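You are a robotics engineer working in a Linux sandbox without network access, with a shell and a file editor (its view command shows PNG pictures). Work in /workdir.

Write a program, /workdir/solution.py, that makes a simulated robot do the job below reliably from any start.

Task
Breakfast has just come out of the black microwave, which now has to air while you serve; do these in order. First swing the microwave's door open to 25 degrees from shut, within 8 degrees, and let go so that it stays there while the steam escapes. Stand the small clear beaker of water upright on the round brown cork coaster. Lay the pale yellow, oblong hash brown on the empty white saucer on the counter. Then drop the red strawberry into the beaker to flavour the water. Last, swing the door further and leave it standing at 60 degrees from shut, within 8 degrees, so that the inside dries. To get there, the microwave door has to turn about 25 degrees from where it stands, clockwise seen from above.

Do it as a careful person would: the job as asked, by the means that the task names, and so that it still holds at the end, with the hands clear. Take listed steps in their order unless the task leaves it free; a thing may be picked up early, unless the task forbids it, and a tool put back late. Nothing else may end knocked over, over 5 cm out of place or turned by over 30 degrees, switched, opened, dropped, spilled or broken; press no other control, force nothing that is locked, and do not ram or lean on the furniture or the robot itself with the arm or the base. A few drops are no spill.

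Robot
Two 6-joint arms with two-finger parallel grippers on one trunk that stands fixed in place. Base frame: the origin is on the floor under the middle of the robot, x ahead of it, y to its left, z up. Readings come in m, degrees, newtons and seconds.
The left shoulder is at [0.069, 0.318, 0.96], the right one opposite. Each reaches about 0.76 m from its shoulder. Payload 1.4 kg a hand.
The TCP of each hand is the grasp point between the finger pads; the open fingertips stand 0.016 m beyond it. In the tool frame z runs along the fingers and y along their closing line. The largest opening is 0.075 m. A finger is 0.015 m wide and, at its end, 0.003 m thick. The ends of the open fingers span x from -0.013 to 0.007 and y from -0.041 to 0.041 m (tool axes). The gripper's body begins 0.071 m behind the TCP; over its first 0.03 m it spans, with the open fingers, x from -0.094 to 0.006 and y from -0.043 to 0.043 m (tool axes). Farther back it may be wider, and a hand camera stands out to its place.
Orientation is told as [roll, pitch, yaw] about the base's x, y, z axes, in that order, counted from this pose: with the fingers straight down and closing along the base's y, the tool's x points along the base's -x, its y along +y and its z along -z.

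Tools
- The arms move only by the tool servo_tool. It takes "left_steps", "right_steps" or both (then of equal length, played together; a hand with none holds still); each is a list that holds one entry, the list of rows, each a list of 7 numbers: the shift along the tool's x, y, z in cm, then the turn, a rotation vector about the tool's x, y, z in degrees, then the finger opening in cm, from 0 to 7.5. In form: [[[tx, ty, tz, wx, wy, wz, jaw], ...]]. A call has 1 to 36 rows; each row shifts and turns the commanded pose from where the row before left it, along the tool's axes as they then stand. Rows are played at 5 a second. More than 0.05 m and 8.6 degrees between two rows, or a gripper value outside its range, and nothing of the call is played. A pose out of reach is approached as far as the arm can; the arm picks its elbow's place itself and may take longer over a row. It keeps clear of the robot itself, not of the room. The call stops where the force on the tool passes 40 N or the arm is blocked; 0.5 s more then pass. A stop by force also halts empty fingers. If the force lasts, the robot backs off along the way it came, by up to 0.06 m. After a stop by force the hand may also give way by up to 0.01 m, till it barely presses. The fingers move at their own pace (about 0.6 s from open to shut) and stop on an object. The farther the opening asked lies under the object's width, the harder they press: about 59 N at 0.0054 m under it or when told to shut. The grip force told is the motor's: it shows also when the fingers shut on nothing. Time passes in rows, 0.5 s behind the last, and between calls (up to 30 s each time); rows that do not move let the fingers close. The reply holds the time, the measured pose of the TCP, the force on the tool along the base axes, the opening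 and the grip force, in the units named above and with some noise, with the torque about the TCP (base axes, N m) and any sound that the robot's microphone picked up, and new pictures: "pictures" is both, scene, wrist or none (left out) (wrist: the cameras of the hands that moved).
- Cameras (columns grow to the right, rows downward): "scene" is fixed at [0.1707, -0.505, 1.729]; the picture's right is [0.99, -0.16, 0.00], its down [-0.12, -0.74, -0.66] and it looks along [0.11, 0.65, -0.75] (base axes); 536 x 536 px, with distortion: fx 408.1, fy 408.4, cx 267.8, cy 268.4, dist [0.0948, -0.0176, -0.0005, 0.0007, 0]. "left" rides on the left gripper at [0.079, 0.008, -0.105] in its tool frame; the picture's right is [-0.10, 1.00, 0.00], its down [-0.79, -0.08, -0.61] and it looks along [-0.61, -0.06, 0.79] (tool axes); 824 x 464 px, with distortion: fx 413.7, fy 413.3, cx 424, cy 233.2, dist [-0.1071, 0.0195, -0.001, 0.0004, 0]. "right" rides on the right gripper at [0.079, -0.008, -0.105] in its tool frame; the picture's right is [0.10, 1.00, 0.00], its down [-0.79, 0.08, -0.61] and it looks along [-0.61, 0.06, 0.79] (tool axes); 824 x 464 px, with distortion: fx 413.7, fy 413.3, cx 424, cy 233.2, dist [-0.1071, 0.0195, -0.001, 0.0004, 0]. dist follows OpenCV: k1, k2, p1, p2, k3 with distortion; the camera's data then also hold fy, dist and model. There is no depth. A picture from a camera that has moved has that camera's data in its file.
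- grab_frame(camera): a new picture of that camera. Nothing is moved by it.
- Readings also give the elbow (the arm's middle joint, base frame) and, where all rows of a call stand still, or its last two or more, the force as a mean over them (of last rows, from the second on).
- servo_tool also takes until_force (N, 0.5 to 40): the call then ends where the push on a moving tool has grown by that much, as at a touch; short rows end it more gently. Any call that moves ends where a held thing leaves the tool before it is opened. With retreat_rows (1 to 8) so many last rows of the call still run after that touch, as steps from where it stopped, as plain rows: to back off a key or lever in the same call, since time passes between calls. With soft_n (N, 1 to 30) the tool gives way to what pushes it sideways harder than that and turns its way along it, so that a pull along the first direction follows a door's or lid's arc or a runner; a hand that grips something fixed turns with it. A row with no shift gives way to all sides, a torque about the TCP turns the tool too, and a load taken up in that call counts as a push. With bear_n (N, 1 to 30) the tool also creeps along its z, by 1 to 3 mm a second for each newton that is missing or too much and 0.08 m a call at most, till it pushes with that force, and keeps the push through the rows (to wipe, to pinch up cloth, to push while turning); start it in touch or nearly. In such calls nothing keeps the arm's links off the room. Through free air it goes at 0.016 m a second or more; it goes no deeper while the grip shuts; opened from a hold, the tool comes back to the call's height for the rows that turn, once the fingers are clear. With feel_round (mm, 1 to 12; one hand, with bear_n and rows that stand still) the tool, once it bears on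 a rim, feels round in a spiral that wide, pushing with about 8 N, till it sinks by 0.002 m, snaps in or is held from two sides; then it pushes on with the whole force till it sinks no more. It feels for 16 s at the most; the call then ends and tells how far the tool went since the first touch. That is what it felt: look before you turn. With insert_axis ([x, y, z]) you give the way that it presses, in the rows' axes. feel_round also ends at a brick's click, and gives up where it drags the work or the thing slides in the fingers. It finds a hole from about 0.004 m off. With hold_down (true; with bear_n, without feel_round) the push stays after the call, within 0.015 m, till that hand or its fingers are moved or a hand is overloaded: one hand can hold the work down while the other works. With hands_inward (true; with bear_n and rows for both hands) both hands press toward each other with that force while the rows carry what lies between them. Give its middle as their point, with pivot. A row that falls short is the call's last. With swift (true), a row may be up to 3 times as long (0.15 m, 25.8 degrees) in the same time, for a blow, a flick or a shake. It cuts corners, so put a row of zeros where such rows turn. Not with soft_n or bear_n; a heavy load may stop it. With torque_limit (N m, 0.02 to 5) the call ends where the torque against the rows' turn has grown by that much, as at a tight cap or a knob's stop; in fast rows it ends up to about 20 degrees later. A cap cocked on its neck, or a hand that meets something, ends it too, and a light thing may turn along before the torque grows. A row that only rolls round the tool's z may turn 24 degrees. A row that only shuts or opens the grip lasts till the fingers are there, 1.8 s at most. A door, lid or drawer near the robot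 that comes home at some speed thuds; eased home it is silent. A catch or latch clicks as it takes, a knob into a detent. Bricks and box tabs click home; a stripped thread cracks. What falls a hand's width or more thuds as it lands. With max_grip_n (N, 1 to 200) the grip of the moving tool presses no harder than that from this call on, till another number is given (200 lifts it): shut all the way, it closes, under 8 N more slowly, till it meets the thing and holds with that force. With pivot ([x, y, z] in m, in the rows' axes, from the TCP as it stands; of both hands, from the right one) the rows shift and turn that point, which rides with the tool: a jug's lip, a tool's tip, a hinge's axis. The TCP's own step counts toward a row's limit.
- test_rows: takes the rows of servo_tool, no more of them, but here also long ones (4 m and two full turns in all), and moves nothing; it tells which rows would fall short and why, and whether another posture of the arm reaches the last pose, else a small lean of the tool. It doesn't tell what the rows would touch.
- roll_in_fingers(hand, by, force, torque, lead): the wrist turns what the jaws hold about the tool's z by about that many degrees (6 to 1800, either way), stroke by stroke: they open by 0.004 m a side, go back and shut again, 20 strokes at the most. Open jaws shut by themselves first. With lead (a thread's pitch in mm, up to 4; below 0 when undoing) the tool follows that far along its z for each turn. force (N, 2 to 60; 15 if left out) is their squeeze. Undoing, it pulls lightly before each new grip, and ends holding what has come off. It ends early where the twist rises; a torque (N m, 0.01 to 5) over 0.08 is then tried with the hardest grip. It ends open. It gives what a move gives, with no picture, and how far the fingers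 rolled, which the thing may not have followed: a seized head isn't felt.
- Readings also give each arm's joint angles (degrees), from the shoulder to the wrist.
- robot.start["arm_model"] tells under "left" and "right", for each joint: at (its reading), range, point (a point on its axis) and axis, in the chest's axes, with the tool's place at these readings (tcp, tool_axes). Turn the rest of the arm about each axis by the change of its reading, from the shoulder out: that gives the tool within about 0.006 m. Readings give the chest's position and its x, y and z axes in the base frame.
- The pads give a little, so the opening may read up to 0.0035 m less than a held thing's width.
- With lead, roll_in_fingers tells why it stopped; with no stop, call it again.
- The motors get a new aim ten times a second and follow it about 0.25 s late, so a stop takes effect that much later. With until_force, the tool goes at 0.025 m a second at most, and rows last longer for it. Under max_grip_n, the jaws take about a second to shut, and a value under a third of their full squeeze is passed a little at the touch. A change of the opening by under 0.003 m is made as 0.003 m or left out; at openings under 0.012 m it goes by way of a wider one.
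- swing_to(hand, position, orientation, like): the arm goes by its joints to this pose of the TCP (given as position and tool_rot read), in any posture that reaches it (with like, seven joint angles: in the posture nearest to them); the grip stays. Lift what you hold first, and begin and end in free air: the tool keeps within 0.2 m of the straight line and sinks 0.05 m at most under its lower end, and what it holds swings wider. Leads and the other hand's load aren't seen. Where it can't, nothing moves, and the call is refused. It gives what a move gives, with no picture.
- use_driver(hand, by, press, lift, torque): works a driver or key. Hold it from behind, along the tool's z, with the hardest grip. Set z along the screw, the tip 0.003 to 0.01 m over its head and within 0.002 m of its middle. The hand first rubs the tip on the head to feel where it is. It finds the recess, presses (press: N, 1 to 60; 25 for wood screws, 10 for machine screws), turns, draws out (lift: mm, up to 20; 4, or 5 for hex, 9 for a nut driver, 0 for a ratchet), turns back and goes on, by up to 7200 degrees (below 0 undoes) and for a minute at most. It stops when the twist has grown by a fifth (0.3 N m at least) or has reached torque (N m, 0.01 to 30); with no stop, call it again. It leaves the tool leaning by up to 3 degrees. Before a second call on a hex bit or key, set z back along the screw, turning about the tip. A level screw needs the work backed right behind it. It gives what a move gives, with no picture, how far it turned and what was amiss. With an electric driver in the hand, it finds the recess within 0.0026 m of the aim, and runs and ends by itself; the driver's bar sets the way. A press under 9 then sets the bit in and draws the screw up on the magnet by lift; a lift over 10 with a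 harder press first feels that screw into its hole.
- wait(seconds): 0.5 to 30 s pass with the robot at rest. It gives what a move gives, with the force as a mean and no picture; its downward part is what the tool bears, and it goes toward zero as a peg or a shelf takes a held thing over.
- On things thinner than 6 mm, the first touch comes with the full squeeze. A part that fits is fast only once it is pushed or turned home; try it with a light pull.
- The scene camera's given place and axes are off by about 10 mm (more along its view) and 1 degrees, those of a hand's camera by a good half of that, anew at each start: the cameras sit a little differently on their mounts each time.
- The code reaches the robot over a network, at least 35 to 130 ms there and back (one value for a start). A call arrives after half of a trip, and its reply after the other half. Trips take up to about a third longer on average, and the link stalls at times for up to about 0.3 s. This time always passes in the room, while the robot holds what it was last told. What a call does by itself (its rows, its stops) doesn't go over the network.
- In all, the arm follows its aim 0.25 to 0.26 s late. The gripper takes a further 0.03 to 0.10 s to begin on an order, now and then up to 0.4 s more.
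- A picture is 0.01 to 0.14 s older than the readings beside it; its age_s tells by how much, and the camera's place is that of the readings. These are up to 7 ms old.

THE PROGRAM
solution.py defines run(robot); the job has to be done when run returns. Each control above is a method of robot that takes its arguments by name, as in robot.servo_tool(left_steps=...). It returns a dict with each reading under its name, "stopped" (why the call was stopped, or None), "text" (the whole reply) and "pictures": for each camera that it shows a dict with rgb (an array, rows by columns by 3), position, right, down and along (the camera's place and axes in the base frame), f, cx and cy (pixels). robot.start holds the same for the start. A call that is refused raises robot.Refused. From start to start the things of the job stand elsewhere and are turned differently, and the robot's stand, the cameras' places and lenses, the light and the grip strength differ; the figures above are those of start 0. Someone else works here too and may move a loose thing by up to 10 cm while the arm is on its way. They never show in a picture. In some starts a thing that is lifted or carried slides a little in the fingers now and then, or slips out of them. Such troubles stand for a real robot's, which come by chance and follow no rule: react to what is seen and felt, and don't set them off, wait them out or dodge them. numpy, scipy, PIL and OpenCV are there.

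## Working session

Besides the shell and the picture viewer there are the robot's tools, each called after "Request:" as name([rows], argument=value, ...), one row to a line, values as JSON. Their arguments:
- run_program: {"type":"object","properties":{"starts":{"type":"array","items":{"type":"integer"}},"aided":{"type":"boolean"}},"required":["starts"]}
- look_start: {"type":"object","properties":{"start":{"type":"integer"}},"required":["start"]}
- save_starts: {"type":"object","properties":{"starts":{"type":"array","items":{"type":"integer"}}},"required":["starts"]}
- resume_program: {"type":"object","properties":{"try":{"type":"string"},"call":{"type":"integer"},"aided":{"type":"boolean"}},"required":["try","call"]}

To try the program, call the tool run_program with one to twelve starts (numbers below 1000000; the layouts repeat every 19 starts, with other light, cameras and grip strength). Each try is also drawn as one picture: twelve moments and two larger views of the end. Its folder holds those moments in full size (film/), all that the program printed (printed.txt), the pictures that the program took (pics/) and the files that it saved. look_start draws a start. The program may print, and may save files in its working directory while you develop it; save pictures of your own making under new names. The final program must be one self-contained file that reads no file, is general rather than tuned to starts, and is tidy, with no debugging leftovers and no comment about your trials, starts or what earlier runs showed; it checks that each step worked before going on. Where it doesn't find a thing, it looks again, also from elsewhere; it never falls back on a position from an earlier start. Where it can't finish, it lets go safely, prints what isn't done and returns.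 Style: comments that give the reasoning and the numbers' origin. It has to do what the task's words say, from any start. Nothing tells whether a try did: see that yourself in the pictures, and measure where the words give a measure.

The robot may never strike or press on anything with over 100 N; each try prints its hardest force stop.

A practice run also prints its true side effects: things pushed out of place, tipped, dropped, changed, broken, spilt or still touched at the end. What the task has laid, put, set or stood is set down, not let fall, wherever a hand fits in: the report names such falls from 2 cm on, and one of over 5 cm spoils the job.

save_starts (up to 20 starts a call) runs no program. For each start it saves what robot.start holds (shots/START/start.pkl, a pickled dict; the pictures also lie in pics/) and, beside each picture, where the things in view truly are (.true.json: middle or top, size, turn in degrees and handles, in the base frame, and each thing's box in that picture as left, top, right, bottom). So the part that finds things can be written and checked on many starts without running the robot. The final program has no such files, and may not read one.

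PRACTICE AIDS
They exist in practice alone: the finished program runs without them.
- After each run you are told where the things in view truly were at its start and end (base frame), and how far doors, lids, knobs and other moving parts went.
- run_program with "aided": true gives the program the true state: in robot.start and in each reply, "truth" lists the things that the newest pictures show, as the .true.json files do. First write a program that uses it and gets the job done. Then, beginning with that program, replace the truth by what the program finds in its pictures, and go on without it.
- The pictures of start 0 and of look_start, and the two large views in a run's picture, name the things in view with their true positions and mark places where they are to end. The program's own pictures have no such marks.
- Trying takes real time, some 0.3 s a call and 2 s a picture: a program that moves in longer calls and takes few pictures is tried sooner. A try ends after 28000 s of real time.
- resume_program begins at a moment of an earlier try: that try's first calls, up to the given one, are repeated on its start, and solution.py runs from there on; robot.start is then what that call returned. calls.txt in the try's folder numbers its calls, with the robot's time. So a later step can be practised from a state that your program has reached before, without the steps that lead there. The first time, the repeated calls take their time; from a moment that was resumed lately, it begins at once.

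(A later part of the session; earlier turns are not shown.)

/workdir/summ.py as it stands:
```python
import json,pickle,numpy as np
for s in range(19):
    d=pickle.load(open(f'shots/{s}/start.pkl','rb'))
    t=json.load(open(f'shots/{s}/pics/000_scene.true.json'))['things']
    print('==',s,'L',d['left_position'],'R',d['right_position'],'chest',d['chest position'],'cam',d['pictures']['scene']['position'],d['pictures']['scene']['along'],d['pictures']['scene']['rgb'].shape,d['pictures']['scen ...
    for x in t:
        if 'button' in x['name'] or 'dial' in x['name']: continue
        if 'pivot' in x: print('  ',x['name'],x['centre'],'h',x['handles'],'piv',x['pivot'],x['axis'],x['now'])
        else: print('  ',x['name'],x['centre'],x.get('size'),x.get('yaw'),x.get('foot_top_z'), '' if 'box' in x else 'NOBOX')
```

```bash
cd /workdir; sed -i "s/x\['handles'\]/x.get('handles')/g" summ.py; python3 summ.py | sed -n '/== 12/,$p' | grep -v -e "serving board" -e "stone coaster"
```

```text
== 12 L [0.1878, 0.6231, 0.8902] R [0.3063, -0.2983, 0.8843] chest [0.0, -0.0001, 0.9599] cam [-0.8185  0.5528  1.8085] [ 0.7964 -0.2143 -0.5656] (536, 536, 3) 595.7
   microwave door [0.443, 0.626, 1.006] h [[0.391, 0.461, 1.006]] piv [0.429, 0.818, 1.0] [0.0, 0.0, -1.0] 0.0
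   water beaker [0.327, -0.121, 0.89] [0.06, 0.057, 0.08] 142.0 [0.85, 0.93] 
   cork coaster [0.368, 0.078, 0.853] [0.094, 0.094, 0.006] -51.0 [0.85, 0.856] 
   hash brown [0.482, 0.18, 0.858] [0.08, 0.054, 0.016] -90.0 [0.85, 0.866] 
   side saucer [0.332, 0.267, 0.863] [0.124, 0.118, 0.025] -15.0 [0.85, 0.875] 
   strawberry [0.362, -0.042, 0.865] [0.039, 0.034, 0.029] 176.0 [0.85, 0.879] 
   toothpick canister [0.335, 0.865, 0.925] [0.074, 0.074, 0.15] -90.0 [0.85, 1.0] 
   funnel [0.599, -0.273, 0.97] [0.11, 0.11, 0.24] -90.0 [0.85, 1.09] 
   microwave turntable [0.601, 0.618, 0.898] h None piv [0.601, 0.618, 0.89] [0.0, 0.0, 1.0] 0.0
   board rack [0.677, -0.104, 0.915] [0.21, 0.14, 0.13] -90.0 [0.85, 0.98] 
   jute shopping bag [0.364, -0.68, 0.805] [0.3, 0.12, 0.474] -90.0 [0.568, 1.042] 
== 13 L [0.3055, 0.3013, 0.8852] R [0.3074, -0.3006, 0.8847] chest [0.0003, 0.0001, 0.9599] cam [0.0526 0.0284 1.9921] [ 0.1426  0.2326 -0.9621] (536, 536, 3) 473.8
   microwave door [0.493, 0.626, 1.006] h [[0.441, 0.461, 1.006]] piv [0.479, 0.818, 1.0] [0.0, 0.0, -1.0] 0.0
   water beaker [0.466, -0.064, 0.89] [0.06, 0.057, 0.08] 164.0 [0.85, 0.93] 
   cork coaster [0.357, 0.0, 0.853] [0.094, 0.094, 0.006] 103.0 [0.85, 0.856] 
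   hash brown [0.541, 0.18, 0.858] [0.08, 0.054, 0.016] -90.0 [0.85, 0.866] 
   side saucer [0.395, 0.274, 0.863] [0.124, 0.118, 0.025] -10.0 [0.85, 0.875] 
   strawberry [0.431, 0.094, 0.865] [0.039, 0.034, 0.029] -26.0 [0.85, 0.879] 
   saucer [0.676, 0.22, 0.863] [0.17, 0.162, 0.026] -80.0 [0.85, 0.876] 
   coffee dripper [0.681, 0.218, 0.946] [0.127, 0.11, 0.173] -20.0 [0.859, 1.032] 
== 14 L [0.3083, 0.2994, 0.8843] R [0.3055, -0.2986, 0.8841] chest [0.0, -0.0, 0.96] cam [-0.8591  0.5155  1.7265] [ 0.8585 -0.1899 -0.4764] (536, 536, 3) 592.4
   microwave door [0.493, 0.626, 1.006] h [[0.441, 0.461, 1.006]] piv [0.479, 0.818, 1.0] [0.0, 0.0, -1.0] 0.0
   water beaker [0.38, -0.186, 0.89] [0.06, 0.057, 0.08] 94.0 [0.85, 0.93] 
   cork coaster [0.367, 0.107, 0.853] [0.094, 0.094, 0.006] -169.0 [0.85, 0.856] 
   hash brown [0.481, 0.18, 0.858] [0.08, 0.054, 0.016] -90.0 [0.85, 0.866] 
   side saucer [0.374, 0.292, 0.863] [0.124, 0.118, 0.025] -2.0 [0.85, 0.875] 
   strawberry [0.447, 0.011, 0.865] [0.039, 0.034, 0.029] 123.0 [0.85, 0.879] 
   funnel [0.599, -0.273, 0.97] [0.11, 0.11, 0.24] -90.0 [0.85, 1.09] 
   saucer [0.616, 0.22, 0.863] [0.17, 0.162, 0.026] -80.0 [0.85, 0.876] 
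== 15 L [0.3074, 0.3019, 0.8854] R [0.3034, -0.2997, 0.8844] chest [0.0001, -0.0002, 0.9601] cam [0.0426 0.7536 1.8155] [ 0.2662 -0.4414 -0.8569] (536, 536, 3) 506.7
   microwave door [0.493, 0.626, 1.006] h [[0.441, 0.461, 1.006]] piv [0.479, 0.818, 1.0] [0.0, 0.0, -1.0] 0.0
   water beaker [0.431, -0.173, 0.89] [0.06, 0.057, 0.08] -89.0 [0.85, 0.93] 
   cork coaster [0.368, 0.168, 0.853] [0.094, 0.094, 0.006] -167.0 [0.85, 0.856] 
   hash brown [0.466, 0.195, 0.858] [0.08, 0.054, 0.016] -101.0 [0.85, 0.866] 
   side saucer [0.396, 0.345, 0.863] [0.124, 0.118, 0.025] -142.0 [0.85, 0.875] 
   strawberry [0.375, -0.045, 0.865] [0.039, 0.034, 0.029] 174.0 [0.85, 0.879] 
   funnel [0.599, -0.273, 0.97] [0.11, 0.11, 0.24] -90.0 [0.85, 1.09] 
   saucer [0.616, 0.22, 0.863] [0.17, 0.162, 0.026] -80.0 [0.85, 0.876] 
== 16 L [0.1531, 0.5496, 1.0335] R [0.3048, -0.3, 0.8847] chest [-0.0, 0.0001, 0.9602] cam [ 0.0956 -0.4653  1.7646] [ 0.1661  0.612  -0.7732] (536, 536, 3) 420.1
   microwave door [0.443, 0.626, 1.006] h [[0.391, 0.461, 1.006]] piv [0.429, 0.818, 1.0] [0.0, 0.0, -1.0] 0.0
   water beaker [0.41, -0.052, 0.89] [0.06, 0.057, 0.08] 53.0 [0.85, 0.93] 
   cork coaster [0.308, 0.123, 0.853] [0.094, 0.094, 0.006] -86.0 [0.85, 0.856] 
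   hash brown [0.41, 0.172, 0.858] [0.08, 0.054, 0.016] -8.0 [0.85, 0.866] 
   side saucer [0.37, 0.303, 0.863] [0.124, 0.118, 0.025] 96.0 [0.85, 0.875] 
   strawberry [0.338, 0.015, 0.865] [0.039, 0.034, 0.029] 82.0 [0.85, 0.879] 
   funnel [0.548, -0.273, 0.97] [0.11, 0.11, 0.24] -90.0 [0.85, 1.09] 
   board rack [0.626, -0.104, 0.915] [0.21, 0.14, 0.13] -90.0 [0.85, 0.98] 
   toothpick canister [0.335, 0.865, 0.925] [0.074, 0.074, 0.15] -90.0 [0.85, 1.0] 
== 17 L [0.1909, 0.6274, 0.8932] R [0.3866, -0.2218, 0.8847] chest [0.0001, 0.0001, 0.96] cam [0.3868 0.8265 1.8064] [-0.222  -0.4996 -0.8374] (536, 536, 3) 471.1
   microwave door [0.493, 0.676, 1.006] h [[0.441, 0.511, 1.006]] piv [0.479, 0.868, 1.0] [0.0, 0.0, -1.0] 0.0
   water beaker [0.468, -0.108, 0.89] [0.06, 0.057, 0.08] -140.0 [0.85, 0.93] 
   cork coaster [0.373, 0.129, 0.853] [0.094, 0.094, 0.006] -93.0 [0.85, 0.856] 
   hash brown [0.492, 0.23, 0.858] [0.08, 0.054, 0.016] -90.0 [0.85, 0.866] 
   side saucer [0.368, 0.268, 0.863] [0.124, 0.118, 0.025] -178.0 [0.85, 0.875] 
   strawberry [0.472, 0.037, 0.865] [0.039, 0.034, 0.029] 149.0 [0.85, 0.879] 
   funnel [0.61, -0.223, 0.97] [0.11, 0.11, 0.24] -90.0 [0.85, 1.09] 
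   toothpick canister [0.385, 0.915, 0.925] [0.074, 0.074, 0.15] -90.0 [0.85, 1.0] NOBOX
   board rack [0.687, -0.054, 0.915] [0.21, 0.14, 0.13] -90.0 [0.85, 0.98] NOBOX
== 18 L [0.1871, 0.6241, 0.8887] R [0.3892, -0.2213, 0.8849] chest [-0.0, -0.0, 0.9599] cam [0.2262 0.8137 1.8331] [-0.0442 -0.4988 -0.8656] (536, 536, 3) 478.8
   microwave door [0.493, 0.676, 1.006] h [[0.441, 0.511, 1.006]] piv [0.479, 0.868, 1.0] [0.0, 0.0, -1.0] 0.0
   water beaker [0.432, -0.07, 0.89] [0.06, 0.057, 0.08] -71.0 [0.85, 0.93] 
   cork coaster [0.376, 0.151, 0.853] [0.094, 0.094, 0.006] -97.0 [0.85, 0.856] 
   hash brown [0.483, 0.23, 0.858] [0.08, 0.054, 0.016] -90.0 [0.85, 0.866] 
   side saucer [0.41, 0.374, 0.863] [0.124, 0.118, 0.025] 60.0 [0.85, 0.875] 
   strawberry [0.36, 0.018, 0.865] [0.039, 0.034, 0.029] -11.0 [0.85, 0.879] 
   funnel [0.6, -0.223, 0.97] [0.11, 0.11, 0.24] -90.0 [0.85, 1.09] 
   board rack [0.678, -0.054, 0.915] [0.21, 0.14, 0.13] -90.0 [0.85, 0.98] 
   toothpick canister [0.385, 0.915, 0.925] [0.074, 0.074, 0.15] -90.0 [0.85, 1.0] NOBOX
```

View /workdir/v/m0.png

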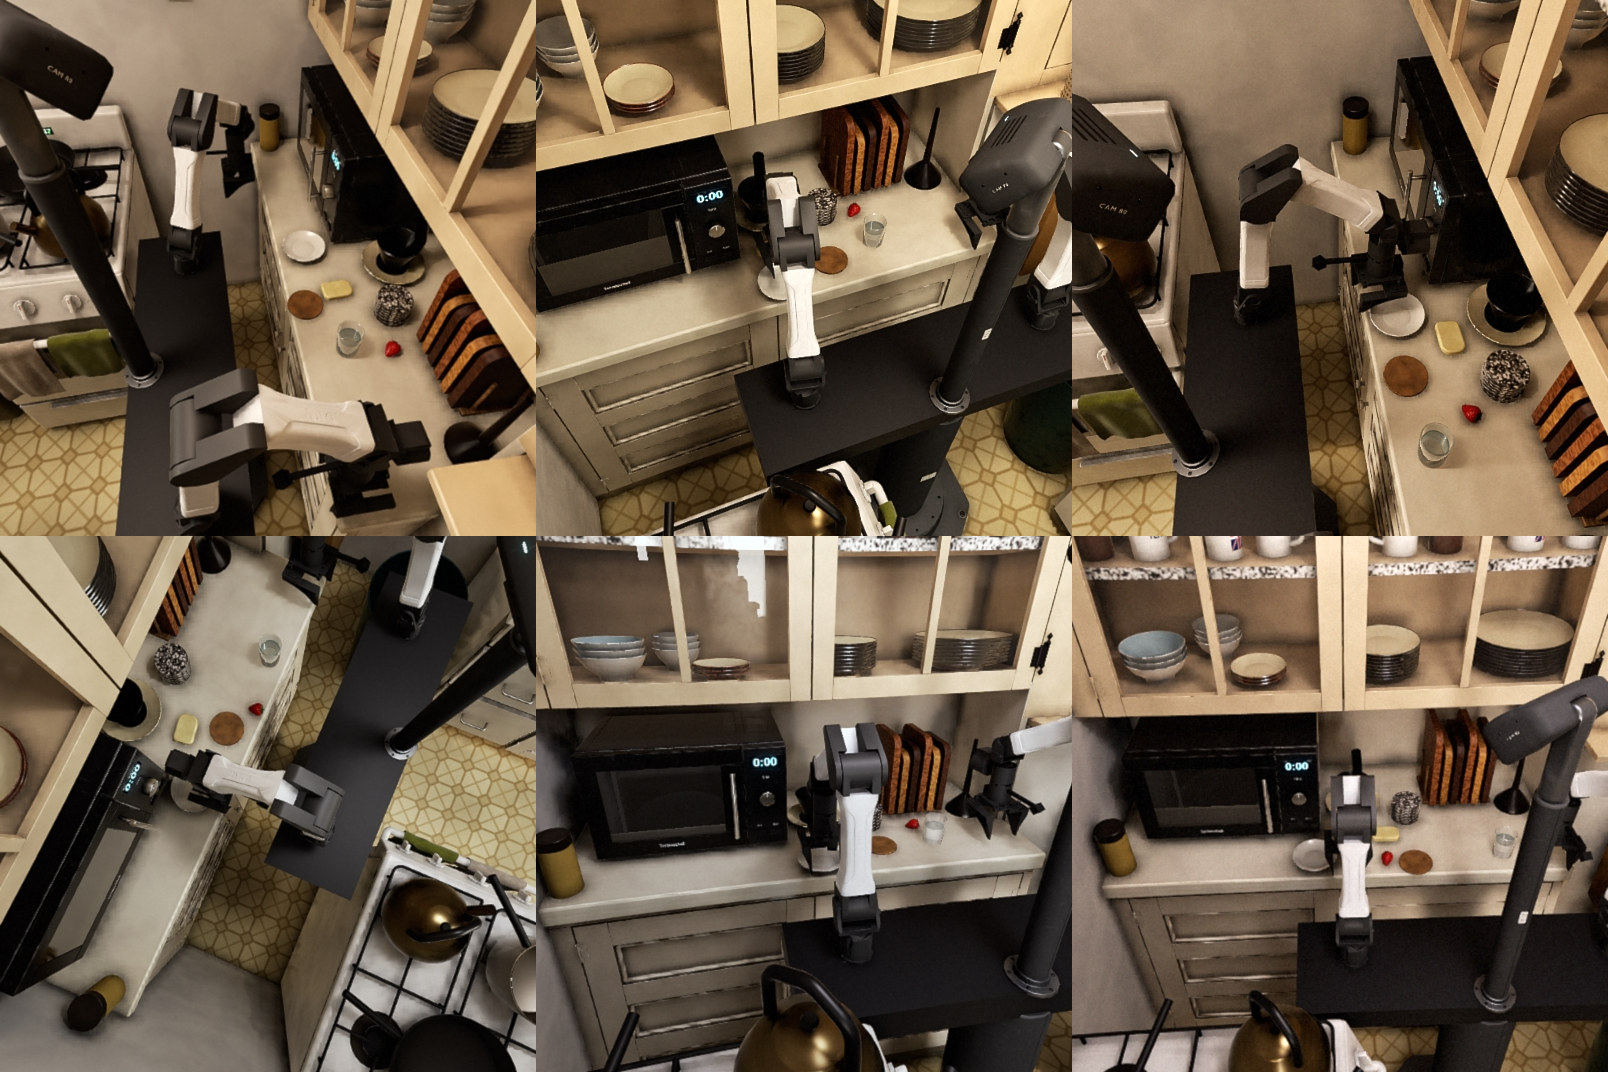

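View /workdir/v/m6.png

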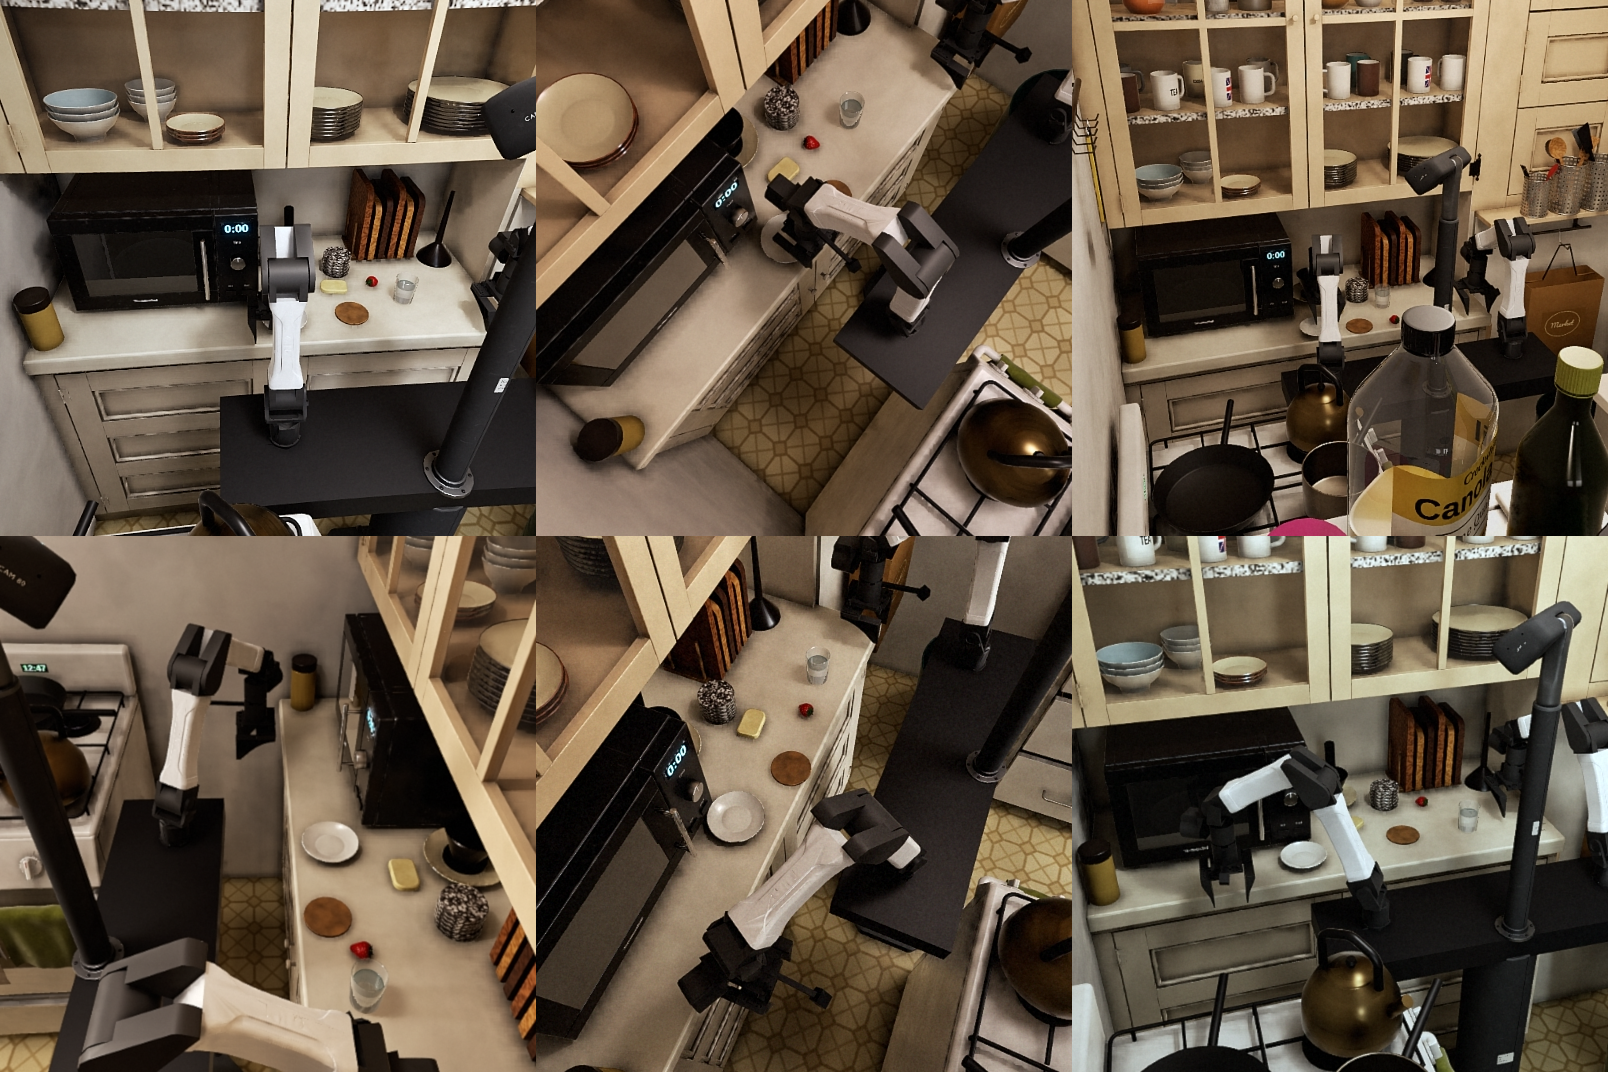

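View /workdir/v/m12.png

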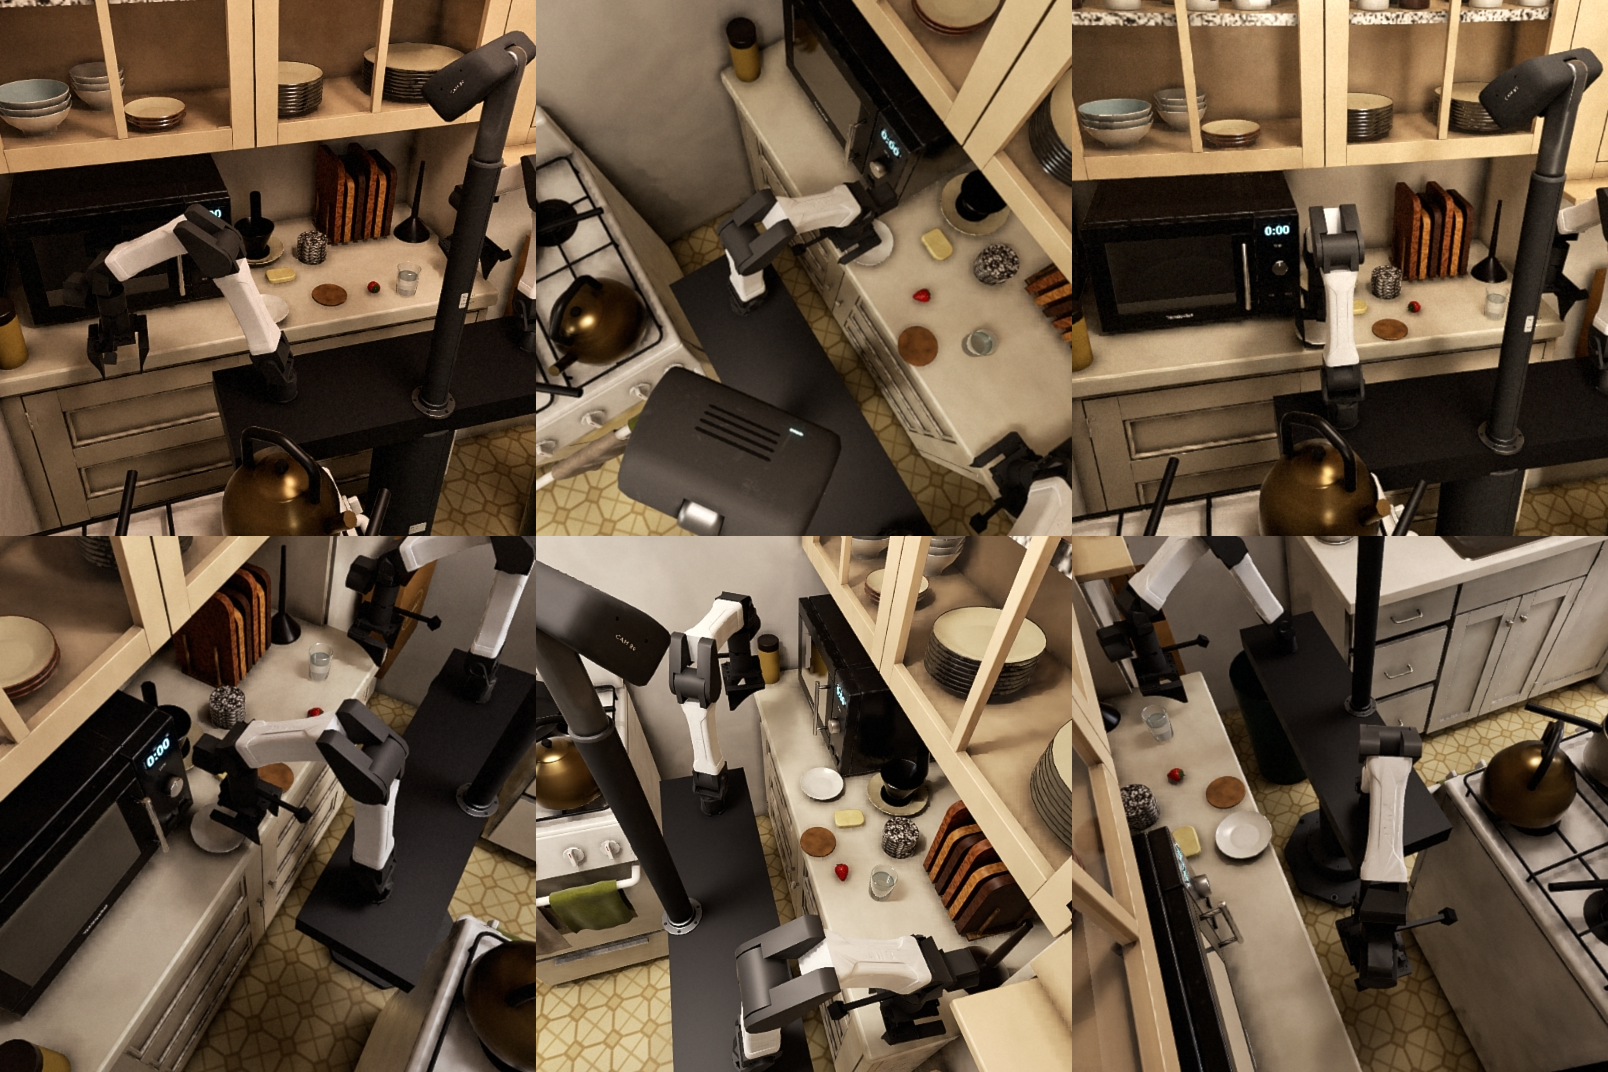

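```bash
cd /workdir
python3 -c "
from PIL import Image
import numpy as np,pickle
def im(s,c='scene'): return Image.fromarray(pickle.load(open(f'shots/{s}/start.pkl','rb'))['pictures'][c]['rgb'])
cr=[(2,(170,120,400,350)),(4,(400,170,536,306)),(7,(130,130,350,350)),(17,(20,60,240,280)),(9,(160,80,400,320)),(6,(150,180,310,340))]
W=Image.new('RGB',(536*3,536*2))
for i,(s,b) in enumerate(cr):
    a=np.array(im(s).crop(b).resize((536,536),Image.BICUBIC)).astype(float)/255
    W.paste(Image.fromarray((a**0.55*255).astype('uint8')),((i%3)*536,(i//3)*536))
W.save('v/z.png')
W=Image.new('RGB',(824*2,464*2))
for i,(s,c) in enumerate([(1,'left'),(3,'left'),(17,'right'),(16,'left')]): W.paste(im(s,c),((i%2)*824,(i//2)*464))
W.save('v/w.png')
"
```

```text
(no output)
```

View /workdir/v/z.png

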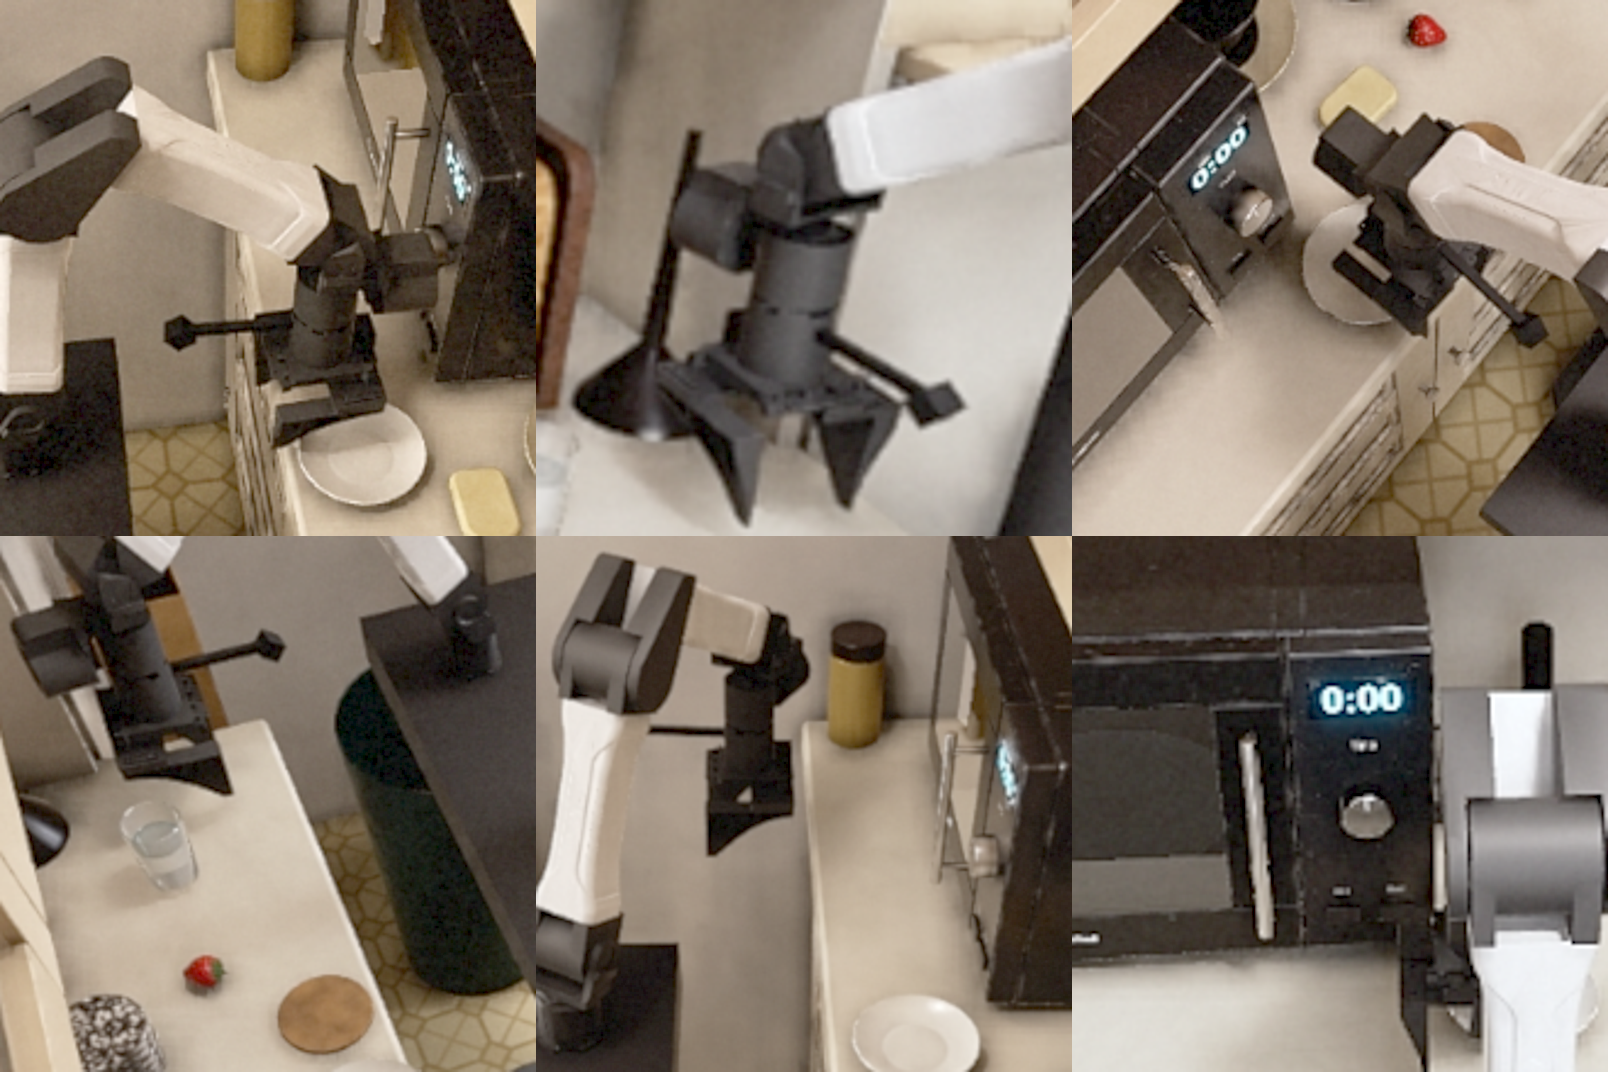

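View /workdir/v/w.png

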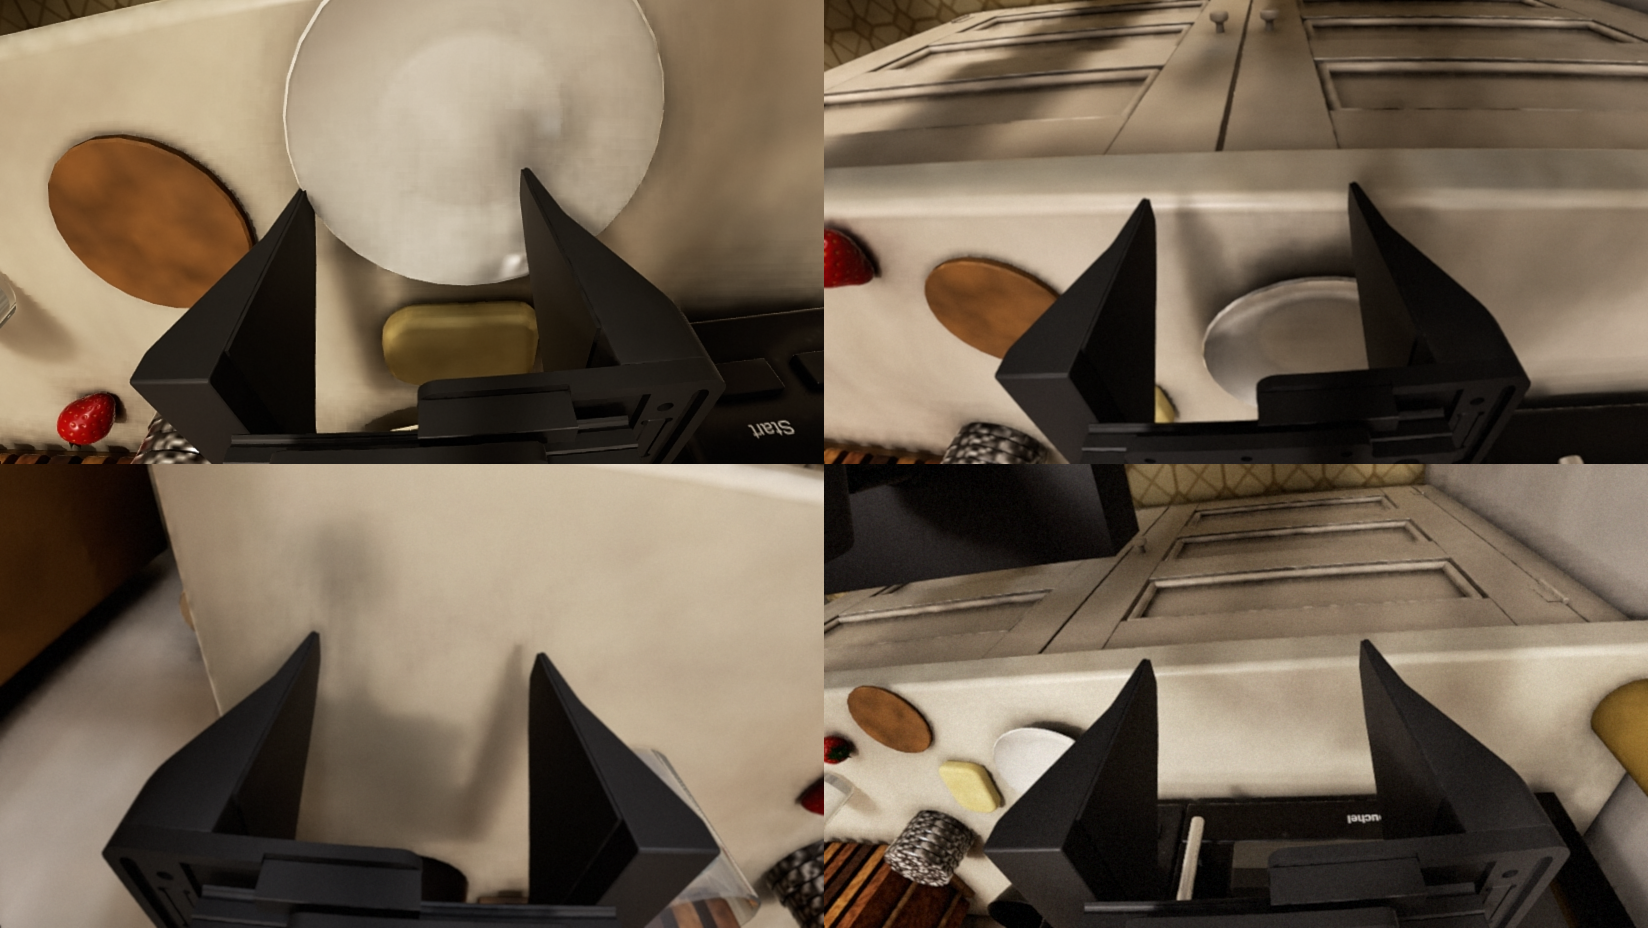

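```bash
cd /workdir; cat > chk.py <<'E'
import json,pickle,numpy as np,cv2
from scipy.spatial.transform import Rotation as Rot
np.set_printoptions(precision=4,suppress=True,linewidth=150)
for s in range(19):
    d=pickle.load(open(f'shots/{s}/start.pkl','rb'))
    out=[]
    for h in ('left','right'):
        m=d['arm_model'][h]
        P=np.array(m['point']);A=np.array(m['axis']);q=np.array(m['at'])
        tcp=np.array(m['tcp']);T=np.array(m['tool_axes']).T
        # back to zero config
        for j in range(6,-1,-1):
            if j==2: continue
            R=Rot.from_rotvec(-np.radians(q[j])*A[j]/np.linalg.norm(A[j])).as_matrix()
            p=P[j].copy()
            tcp=R@(tcp-p)+p;T=R@T
            for k in range(j+1,7):
                P[k]=R@(P[k]-p)+p;A[k]=R@A[k]
        if s in(0,11): print(h,'\n',np.c_[P,A],tcp,'\n',T)
        c=d['pictures'][h]
        Rt=Rot.from_euler('xyz',d[h+'_tool_rot'],degrees=True).as_matrix()@np.diag([-1,1,-1])
        out.append((Rt.T@(c['position']-d[h+'_position']),Rt.T@c['along'],c['f'],c['cx'],c['cy'],c['dist'][:2],c['rgb'].shape))
    print(s,*out[0]);print(s,*out[1])
E
python3 chk.py
```

```text
left 
 [[ 0.06    0.3    -0.0409  0.      0.     -1.    ]
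 [ 0.08    0.3    -0.      0.0001  1.      0.    ]
 [ 0.08    0.3    -0.      0.      0.      0.    ]
 [ 0.08    0.3     0.264   0.0001  1.     -0.    ]
 [ 0.02    0.3     0.5091  0.0001  1.     -0.    ]
 [-0.0195  0.3     0.583  -1.      0.      0.0001]
 [ 0.02    0.2647  0.583   0.      1.      0.    ]] [0.064  0.1337 0.583 ] 
 [[ 1.      0.0001 -0.    ]
 [-0.     -0.     -1.    ]
 [-0.      1.     -0.    ]]
right 
 [[ 0.06   -0.3    -0.0409  0.      0.      1.    ]
 [ 0.08   -0.3     0.     -0.      1.      0.    ]
 [ 0.08   -0.3     0.      0.      0.      0.    ]
 [ 0.08   -0.3     0.264  -0.      1.     -0.    ]
 [ 0.0201 -0.3     0.509  -0.      1.      0.    ]
 [-0.0194 -0.3     0.583   1.      0.     -0.    ]
 [ 0.0201 -0.2648  0.5831  0.      1.     -0.    ]] [ 0.0641 -0.1338  0.5831] 
 [[ 1.     -0.0001  0.    ]
 [ 0.     -0.      1.    ]
 [-0.0001 -1.     -0.    ]]
0 [ 0.08    0.0087 -0.1048] [-0.6092 -0.0596  0.7908] 413.7 424.0 233.2 [-0.1071  0.0195] (464, 824, 3)
0 [ 0.0789 -0.008  -0.1043] [-0.61    0.0589  0.7902] 413.7 424.0 233.2 [-0.1071  0.0195] (464, 824, 3)
1 [ 0.0799  0.0091 -0.1045] [-0.6081 -0.0607  0.7915] 413.7 424.0 233.2 [-0.1071  0.0195] (464, 824, 3)
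1 [ 0.0788 -0.0077 -0.1034] [-0.6088  0.0585  0.7911] 413.7 424.0 233.2 [-0.1071  0.0195] (464, 824, 3)
2 [ 0.0803  0.0082 -0.1048] [-0.6085 -0.0585  0.7914] 413.7 424.0 233.2 [-0.1071  0.0195] (464, 824, 3)
2 [ 0.0789 -0.0074 -0.1039] [-0.6089  0.0605  0.7909] 413.7 424.0 233.2 [-0.1071  0.0195] (464, 824, 3)
3 [ 0.0776  0.0077 -0.1006] [-0.609  -0.0603  0.7909] 413.7 424.0 233.2 [-0.1071  0.0195] (464, 824, 3)
3 [ 0.0791 -0.0075 -0.1034] [-0.6091  0.059   0.7909] 413.7 424.0 233.2 [-0.1071  0.0195] (464, 824, 3)
4 [ 0.0785  0.0066 -0.1044] [-0.6099 -0.0592  0.7903] 413.7 424.0 233.2 [-0.1071  0.0195] (464, 824, 3)
4 [ 0.0794 -0.008  -0.1036] [-0.6087  0.0599  0.7912] 413.7 424.0 233.2 [-0.1071  0.0195] (464, 824, 3)
5 [ 0.0799  0.0086 -0.1047] [-0.6106 -0.0603  0.7897] 413.7 424.0 233.2 [-0.1071  0.0195] (464, 824, 3)
5 [ 0.0789 -0.0081 -0.104 ] [-0.6103  0.0603  0.7899] 413.7 424.0 233.2 [-0.1071  0.0195] (464, 824, 3)
6 [ 0.0794  0.0065 -0.1045] [-0.6098 -0.0603  0.7903] 413.7 424.0 233.2 [-0.1071  0.0195] (464, 824, 3)
6 [ 0.0796 -0.0076 -0.1037] [-0.611   0.06    0.7895] 413.7 424.0 233.2 [-0.1071  0.0195] (464, 824, 3)
7 [ 0.0807  0.0071 -0.1044] [-0.6093 -0.058   0.7907] 413.7 424.0 233.2 [-0.1071  0.0195] (464, 824, 3)
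7 [ 0.0792 -0.0077 -0.1037] [-0.6091  0.0612  0.7907] 413.7 424.0 233.2 [-0.1071  0.0195] (464, 824, 3)
8 [ 0.0778  0.0072 -0.1042] [-0.6103 -0.0604  0.79  ] 413.7 424.0 233.2 [-0.1071  0.0195] (464, 824, 3)
8 [ 0.0796 -0.0083 -0.1036] [-0.6097  0.0593  0.7904] 413.7 424.0 233.2 [-0.1071  0.0195] (464, 824, 3)
9 [ 0.0798  0.0092 -0.1049] [-0.6092 -0.0597  0.7907] 413.7 424.0 233.2 [-0.1071  0.0195] (464, 824, 3)
9 [ 0.079  -0.0078 -0.1033] [-0.6092  0.0593  0.7908] 413.7 424.0 233.2 [-0.1071  0.0195] (464, 824, 3)
10 [ 0.0799  0.0066 -0.1043] [-0.6101 -0.0625  0.7899] 413.7 424.0 233.2 [-0.1071  0.0195] (464, 824, 3)
10 [ 0.0795 -0.0075 -0.1039] [-0.6091  0.0568  0.791 ] 413.7 424.0 233.2 [-0.1071  0.0195] (464, 824, 3)
left 
 [[ 0.06    0.3    -0.0409  0.      0.     -1.    ]
 [ 0.08    0.2999  0.      0.0001  1.      0.    ]
 [ 0.08    0.2999  0.      0.      0.      0.    ]
 [ 0.08    0.3     0.2639  0.0001  1.     -0.    ]
 [ 0.0199  0.3     0.509   0.0001  1.      0.    ]
 [-0.0195  0.3     0.583  -1.      0.     -0.    ]
 [ 0.0199  0.2647  0.583  -0.      1.      0.    ]] [0.0639 0.1338 0.5829] 
 [[ 1.      0.      0.    ]
 [ 0.     -0.     -1.    ]
 [-0.0001  1.     -0.    ]]
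right 
 [[ 0.06   -0.3    -0.0409  0.      0.      1.    ]
 [ 0.08   -0.3     0.     -0.      1.      0.    ]
 [ 0.08   -0.3     0.      0.      0.      0.    ]
 [ 0.08   -0.2999  0.264  -0.      1.     -0.    ]
 [ 0.02   -0.3     0.5089 -0.      1.     -0.    ]
 [-0.0195 -0.3     0.5829  1.      0.      0.    ]
 [ 0.02   -0.2648  0.5829  0.      1.      0.    ]] [ 0.064  -0.1337  0.5829] 
 [[ 1.      0.0001  0.    ]
 [-0.      0.      1.    ]
 [ 0.0001 -1.      0.    ]]
11 [ 0.0804  0.0088 -0.1045] [-0.6088 -0.0596  0.791 ] 413.7 424.0 233.2 [-0.1071  0.0195] (464, 824, 3)
11 [ 0.0792 -0.0076 -0.1036] [-0.6085  0.0599  0.7913] 413.7 424.0 233.2 [-0.1071  0.0195] (464, 824, 3)
12 [ 0.0794  0.0091 -0.1044] [-0.6104 -0.0583  0.79  ] 413.7 424.0 233.2 [-0.1071  0.0195] (464, 824, 3)
12 [ 0.0787 -0.0079 -0.1037] [-0.6094  0.0612  0.7906] 413.7 424.0 233.2 [-0.1071  0.0195] (464, 824, 3)
13 [ 0.0807  0.0079 -0.1045] [-0.6102 -0.059   0.7901] 413.7 424.0 233.2 [-0.1071  0.0195] (464, 824, 3)
13 [ 0.0792 -0.0076 -0.1038] [-0.6105  0.0609  0.7897] 413.7 424.0 233.2 [-0.1071  0.0195] (464, 824, 3)
14 [ 0.0798  0.0062 -0.1042] [-0.6099 -0.0602  0.7901] 413.7 424.0 233.2 [-0.1071  0.0195] (464, 824, 3)
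14 [ 0.0793 -0.0076 -0.1038] [-0.6093  0.0595  0.7906] 413.7 424.0 233.2 [-0.1071  0.0195] (464, 824, 3)
15 [ 0.079   0.0065 -0.1046] [-0.6089 -0.058   0.7912] 413.7 424.0 233.2 [-0.1071  0.0195] (464, 824, 3)
15 [ 0.0794 -0.0075 -0.104 ] [-0.6093  0.0603  0.7905] 413.7 424.0 233.2 [-0.1071  0.0195] (464, 824, 3)
16 [ 0.0785  0.0062 -0.1044] [-0.611  -0.0608  0.7892] 413.7 424.0 233.2 [-0.1071  0.0195] (464, 824, 3)
16 [ 0.0795 -0.0079 -0.1033] [-0.6107  0.0577  0.7898] 413.7 424.0 233.2 [-0.1071  0.0195] (464, 824, 3)
17 [ 0.0793  0.0091 -0.1046] [-0.6107 -0.0595  0.7897] 413.7 424.0 233.2 [-0.1071  0.0195] (464, 824, 3)
17 [ 0.079  -0.0077 -0.1038] [-0.6107  0.0597  0.7896] 413.7 424.0 233.2 [-0.1071  0.0195] (464, 824, 3)
18 [ 0.0794  0.0061 -0.1044] [-0.6097 -0.0579  0.7906] 413.7 424.0 233.2 [-0.1071  0.0195] (464, 824, 3)
18 [ 0.0795 -0.0075 -0.1034] [-0.6093  0.0617  0.7905] 413.7 424.0 233.2 [-0.1071  0.0195] (464, 824, 3)
```

```bash
cd /workdir; mkdir -p exp; cat > exp/lib0.py <<'E'
import numpy as np, pickle, cv2
from scipy.spatial.transform import Rotation as Rot
np.set_printoptions(precision=4,suppress=True,linewidth=150)
FLIP=np.diag([-1.,1,-1])
def rz(a): return Rot.from_euler('z',a,degrees=True).as_matrix()
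def ry(a): return Rot.from_euler('y',a,degrees=True).as_matrix()
def rx(a): return Rot.from_euler('x',a,degrees=True).as_matrix()
def tool(az=0,tilt=0,spin=0):
    return rz(az)@ry(-tilt)@rz(spin)@FLIP
def pose_of(r,h):
    return np.array(r[h+'_position'],float),Rot.from_euler('xyz',r[h+'_tool_rot'],degrees=True).as_matrix()@FLIP
LO=np.array([-148,-88,2,-88,2,-118.]);HI=np.array([173,118,175,88,178,118.])
def ik(h,p,R):
    s=1 if h=='left' else -1
    W=p-R@np.array([0.044,0,0.1663])
    d=W-np.array([0.06,0.3*s,0.96])
    a=np.arctan2(d[1],d[0]); er=np.array([np.cos(a),np.sin(a),0]); n=np.array([-er[1],er[0],0])
    z=R[:,2]; phi=np.arctan2(z@er,z[2])%(2*np.pi)
    q5=np.arccos(np.clip(-s*(z@n),-1,1))
    w=er*np.cos(phi)-np.array([0,0,1])*np.sin(phi)
    q6=np.arctan2(np.cross(w,R[:,0])@(-s*z),w@R[:,0])
    r=np.hypot(d[0],d[1])-0.02-0.074*np.sin(phi); zz=d[2]-0.074*np.cos(phi)
    L1=0.264;L2=np.hypot(0.06,0.245);D=np.hypot(r,zz)
    c=(D*D-L1*L1-L2*L2)/(2*L1*L2)
    if abs(c)>1: return None
    e=np.arccos(c); q2=np.arctan2(r,zz)-np.arctan2(L2*np.sin(e),L1+L2*np.cos(e)); q3=e+np.arctan2(0.06,0.245)
    return np.degrees([-s*a,q2,q3,phi-q2-q3,q5,q6])
def ok(q,m=2): return q is not None and np.all(q>LO+m) and np.all(q<HI-m)
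class Bot:
    def __init__(s,robot):
        s.r=robot; s.last=robot.start; s.log=[('start',None,robot.start)]
        s.cmd={h:pose_of(robot.start,h) for h in('left','right')}; s.jaw={'left':7.5,'right':7.5}
    def rows(s,h,p,R,jaw,step,turn):
        p0,R0=s.cmd[h]; rv=Rot.from_matrix(R0.T@R).as_rotvec()
        n=max(1,int(np.ceil(max(np.linalg.norm(p-p0)/step,np.degrees(np.linalg.norm(rv))/turn))))
        rows=[];Rc=R0
        for i in range(n):
            rows.append([*(Rc.T@(p-p0)/n*100),*np.degrees(rv/n),jaw]); Rc=Rc@Rot.from_rotvec(rv/n).as_matrix()
        return [[float(x) for x in r] for r in rows]
    def move(s,h,p=None,R=None,jaw=None,step=0.025,turn=6,still=1,pic=None,tag='',**kw):
        p=s.cmd[h][0] if p is None else np.array(p,float); R=s.cmd[h][1] if R is None else R
        jaw=s.jaw[h] if jaw is None else jaw
        rows=s.rows(h,p,R,jaw,step,turn)+[[0,0,0,0,0,0,jaw]]*still
        if pic: kw['pictures']=pic
        r=s.r.servo_tool(**{h+'_steps':[rows]},**kw)
        s.cmd[h]=(p,R); s.jaw[h]=jaw; s.last=r; s.log.append((tag,(h,p,R,jaw),r))
        pm,Rm=pose_of(r,h)
        print(tag,h,'t',r['time'],'cmd',p,'err mm',(pm-p)*1000,'deg',np.degrees(Rot.from_matrix(Rm@R.T).as_rotvec()).round(1),'F',r[h+'_force'],'gap',r[h+'_finger_gap'],r[h+'_grip_force'],'q',r[h+'_joint angles'],r['stopped'])
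        return r
    def grab(s,c,tag=''):
        r=s.r.grab_frame(camera=c); s.log.append((tag,None,r)); return r
    def save(s):
        pickle.dump(s.log,open('log.pkl','wb'))
E
cat > exp/e1.py <<'E'
def run(robot):
    b=Bot(robot)
    try:
        for h in('left','right'):
            print(ik(h,*b.cmd[h]),robot.start[h+'_joint angles'])
            p,R=b.cmd[h]
            b.move(h,p+[0,0,0.12],tag='up')
            for i in range(3): r=b.move(h,tag='still')
        print(r['text']); print(r.keys())
        for j in (5,2.5,0,7.5): b.move('right',jaw=j,pic='wrist',tag='jaw',still=3)
        b.move('right',[0.22,-0.33,1.05],tool(0,15),tag='park')
        b.move('left',[0.24,0.33,1.05],tool(0,15),pic='both',tag='look')
        for p,az,ti in [([0.28,0.2,1.08],0,15),([0.30,0.1,1.05],-30,15),([0.30,0.1,1.05],0,20),([0.34,0.12,1.0],-30,10),([0.36,0.12,1.0],-30,35),([0.36,0.12,0.98],0,0),([0.28,0.3,1.08],-20,15),([0.28,0.35,1.05],20,50),([0.25,0.38,1.05],20,30)]:
            print(ik('left',np.array(p),tool(az,ti)))
            b.move('left',p,tool(az,ti),pic='wrist',tag='look')
        for p,az,ti in [([0.28,-0.15,1.08],20,15),([0.30,-0.05,1.05],30,20),([0.30,0.0,1.05],0,20),([0.34,0.05,1.05],45,30),([0.3,-0.1,1.05],0,20)]:
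            print(ik('right',np.array(p),tool(az,ti)))
            b.move('right',p,tool(az,ti),pic='wrist',tag='look')
        r=b.grab('scene'); print(r.keys(), r['text'])
    finally: b.save()
E
cat exp/lib0.py exp/e1.py > solution.py
```

```text
(no output)
```

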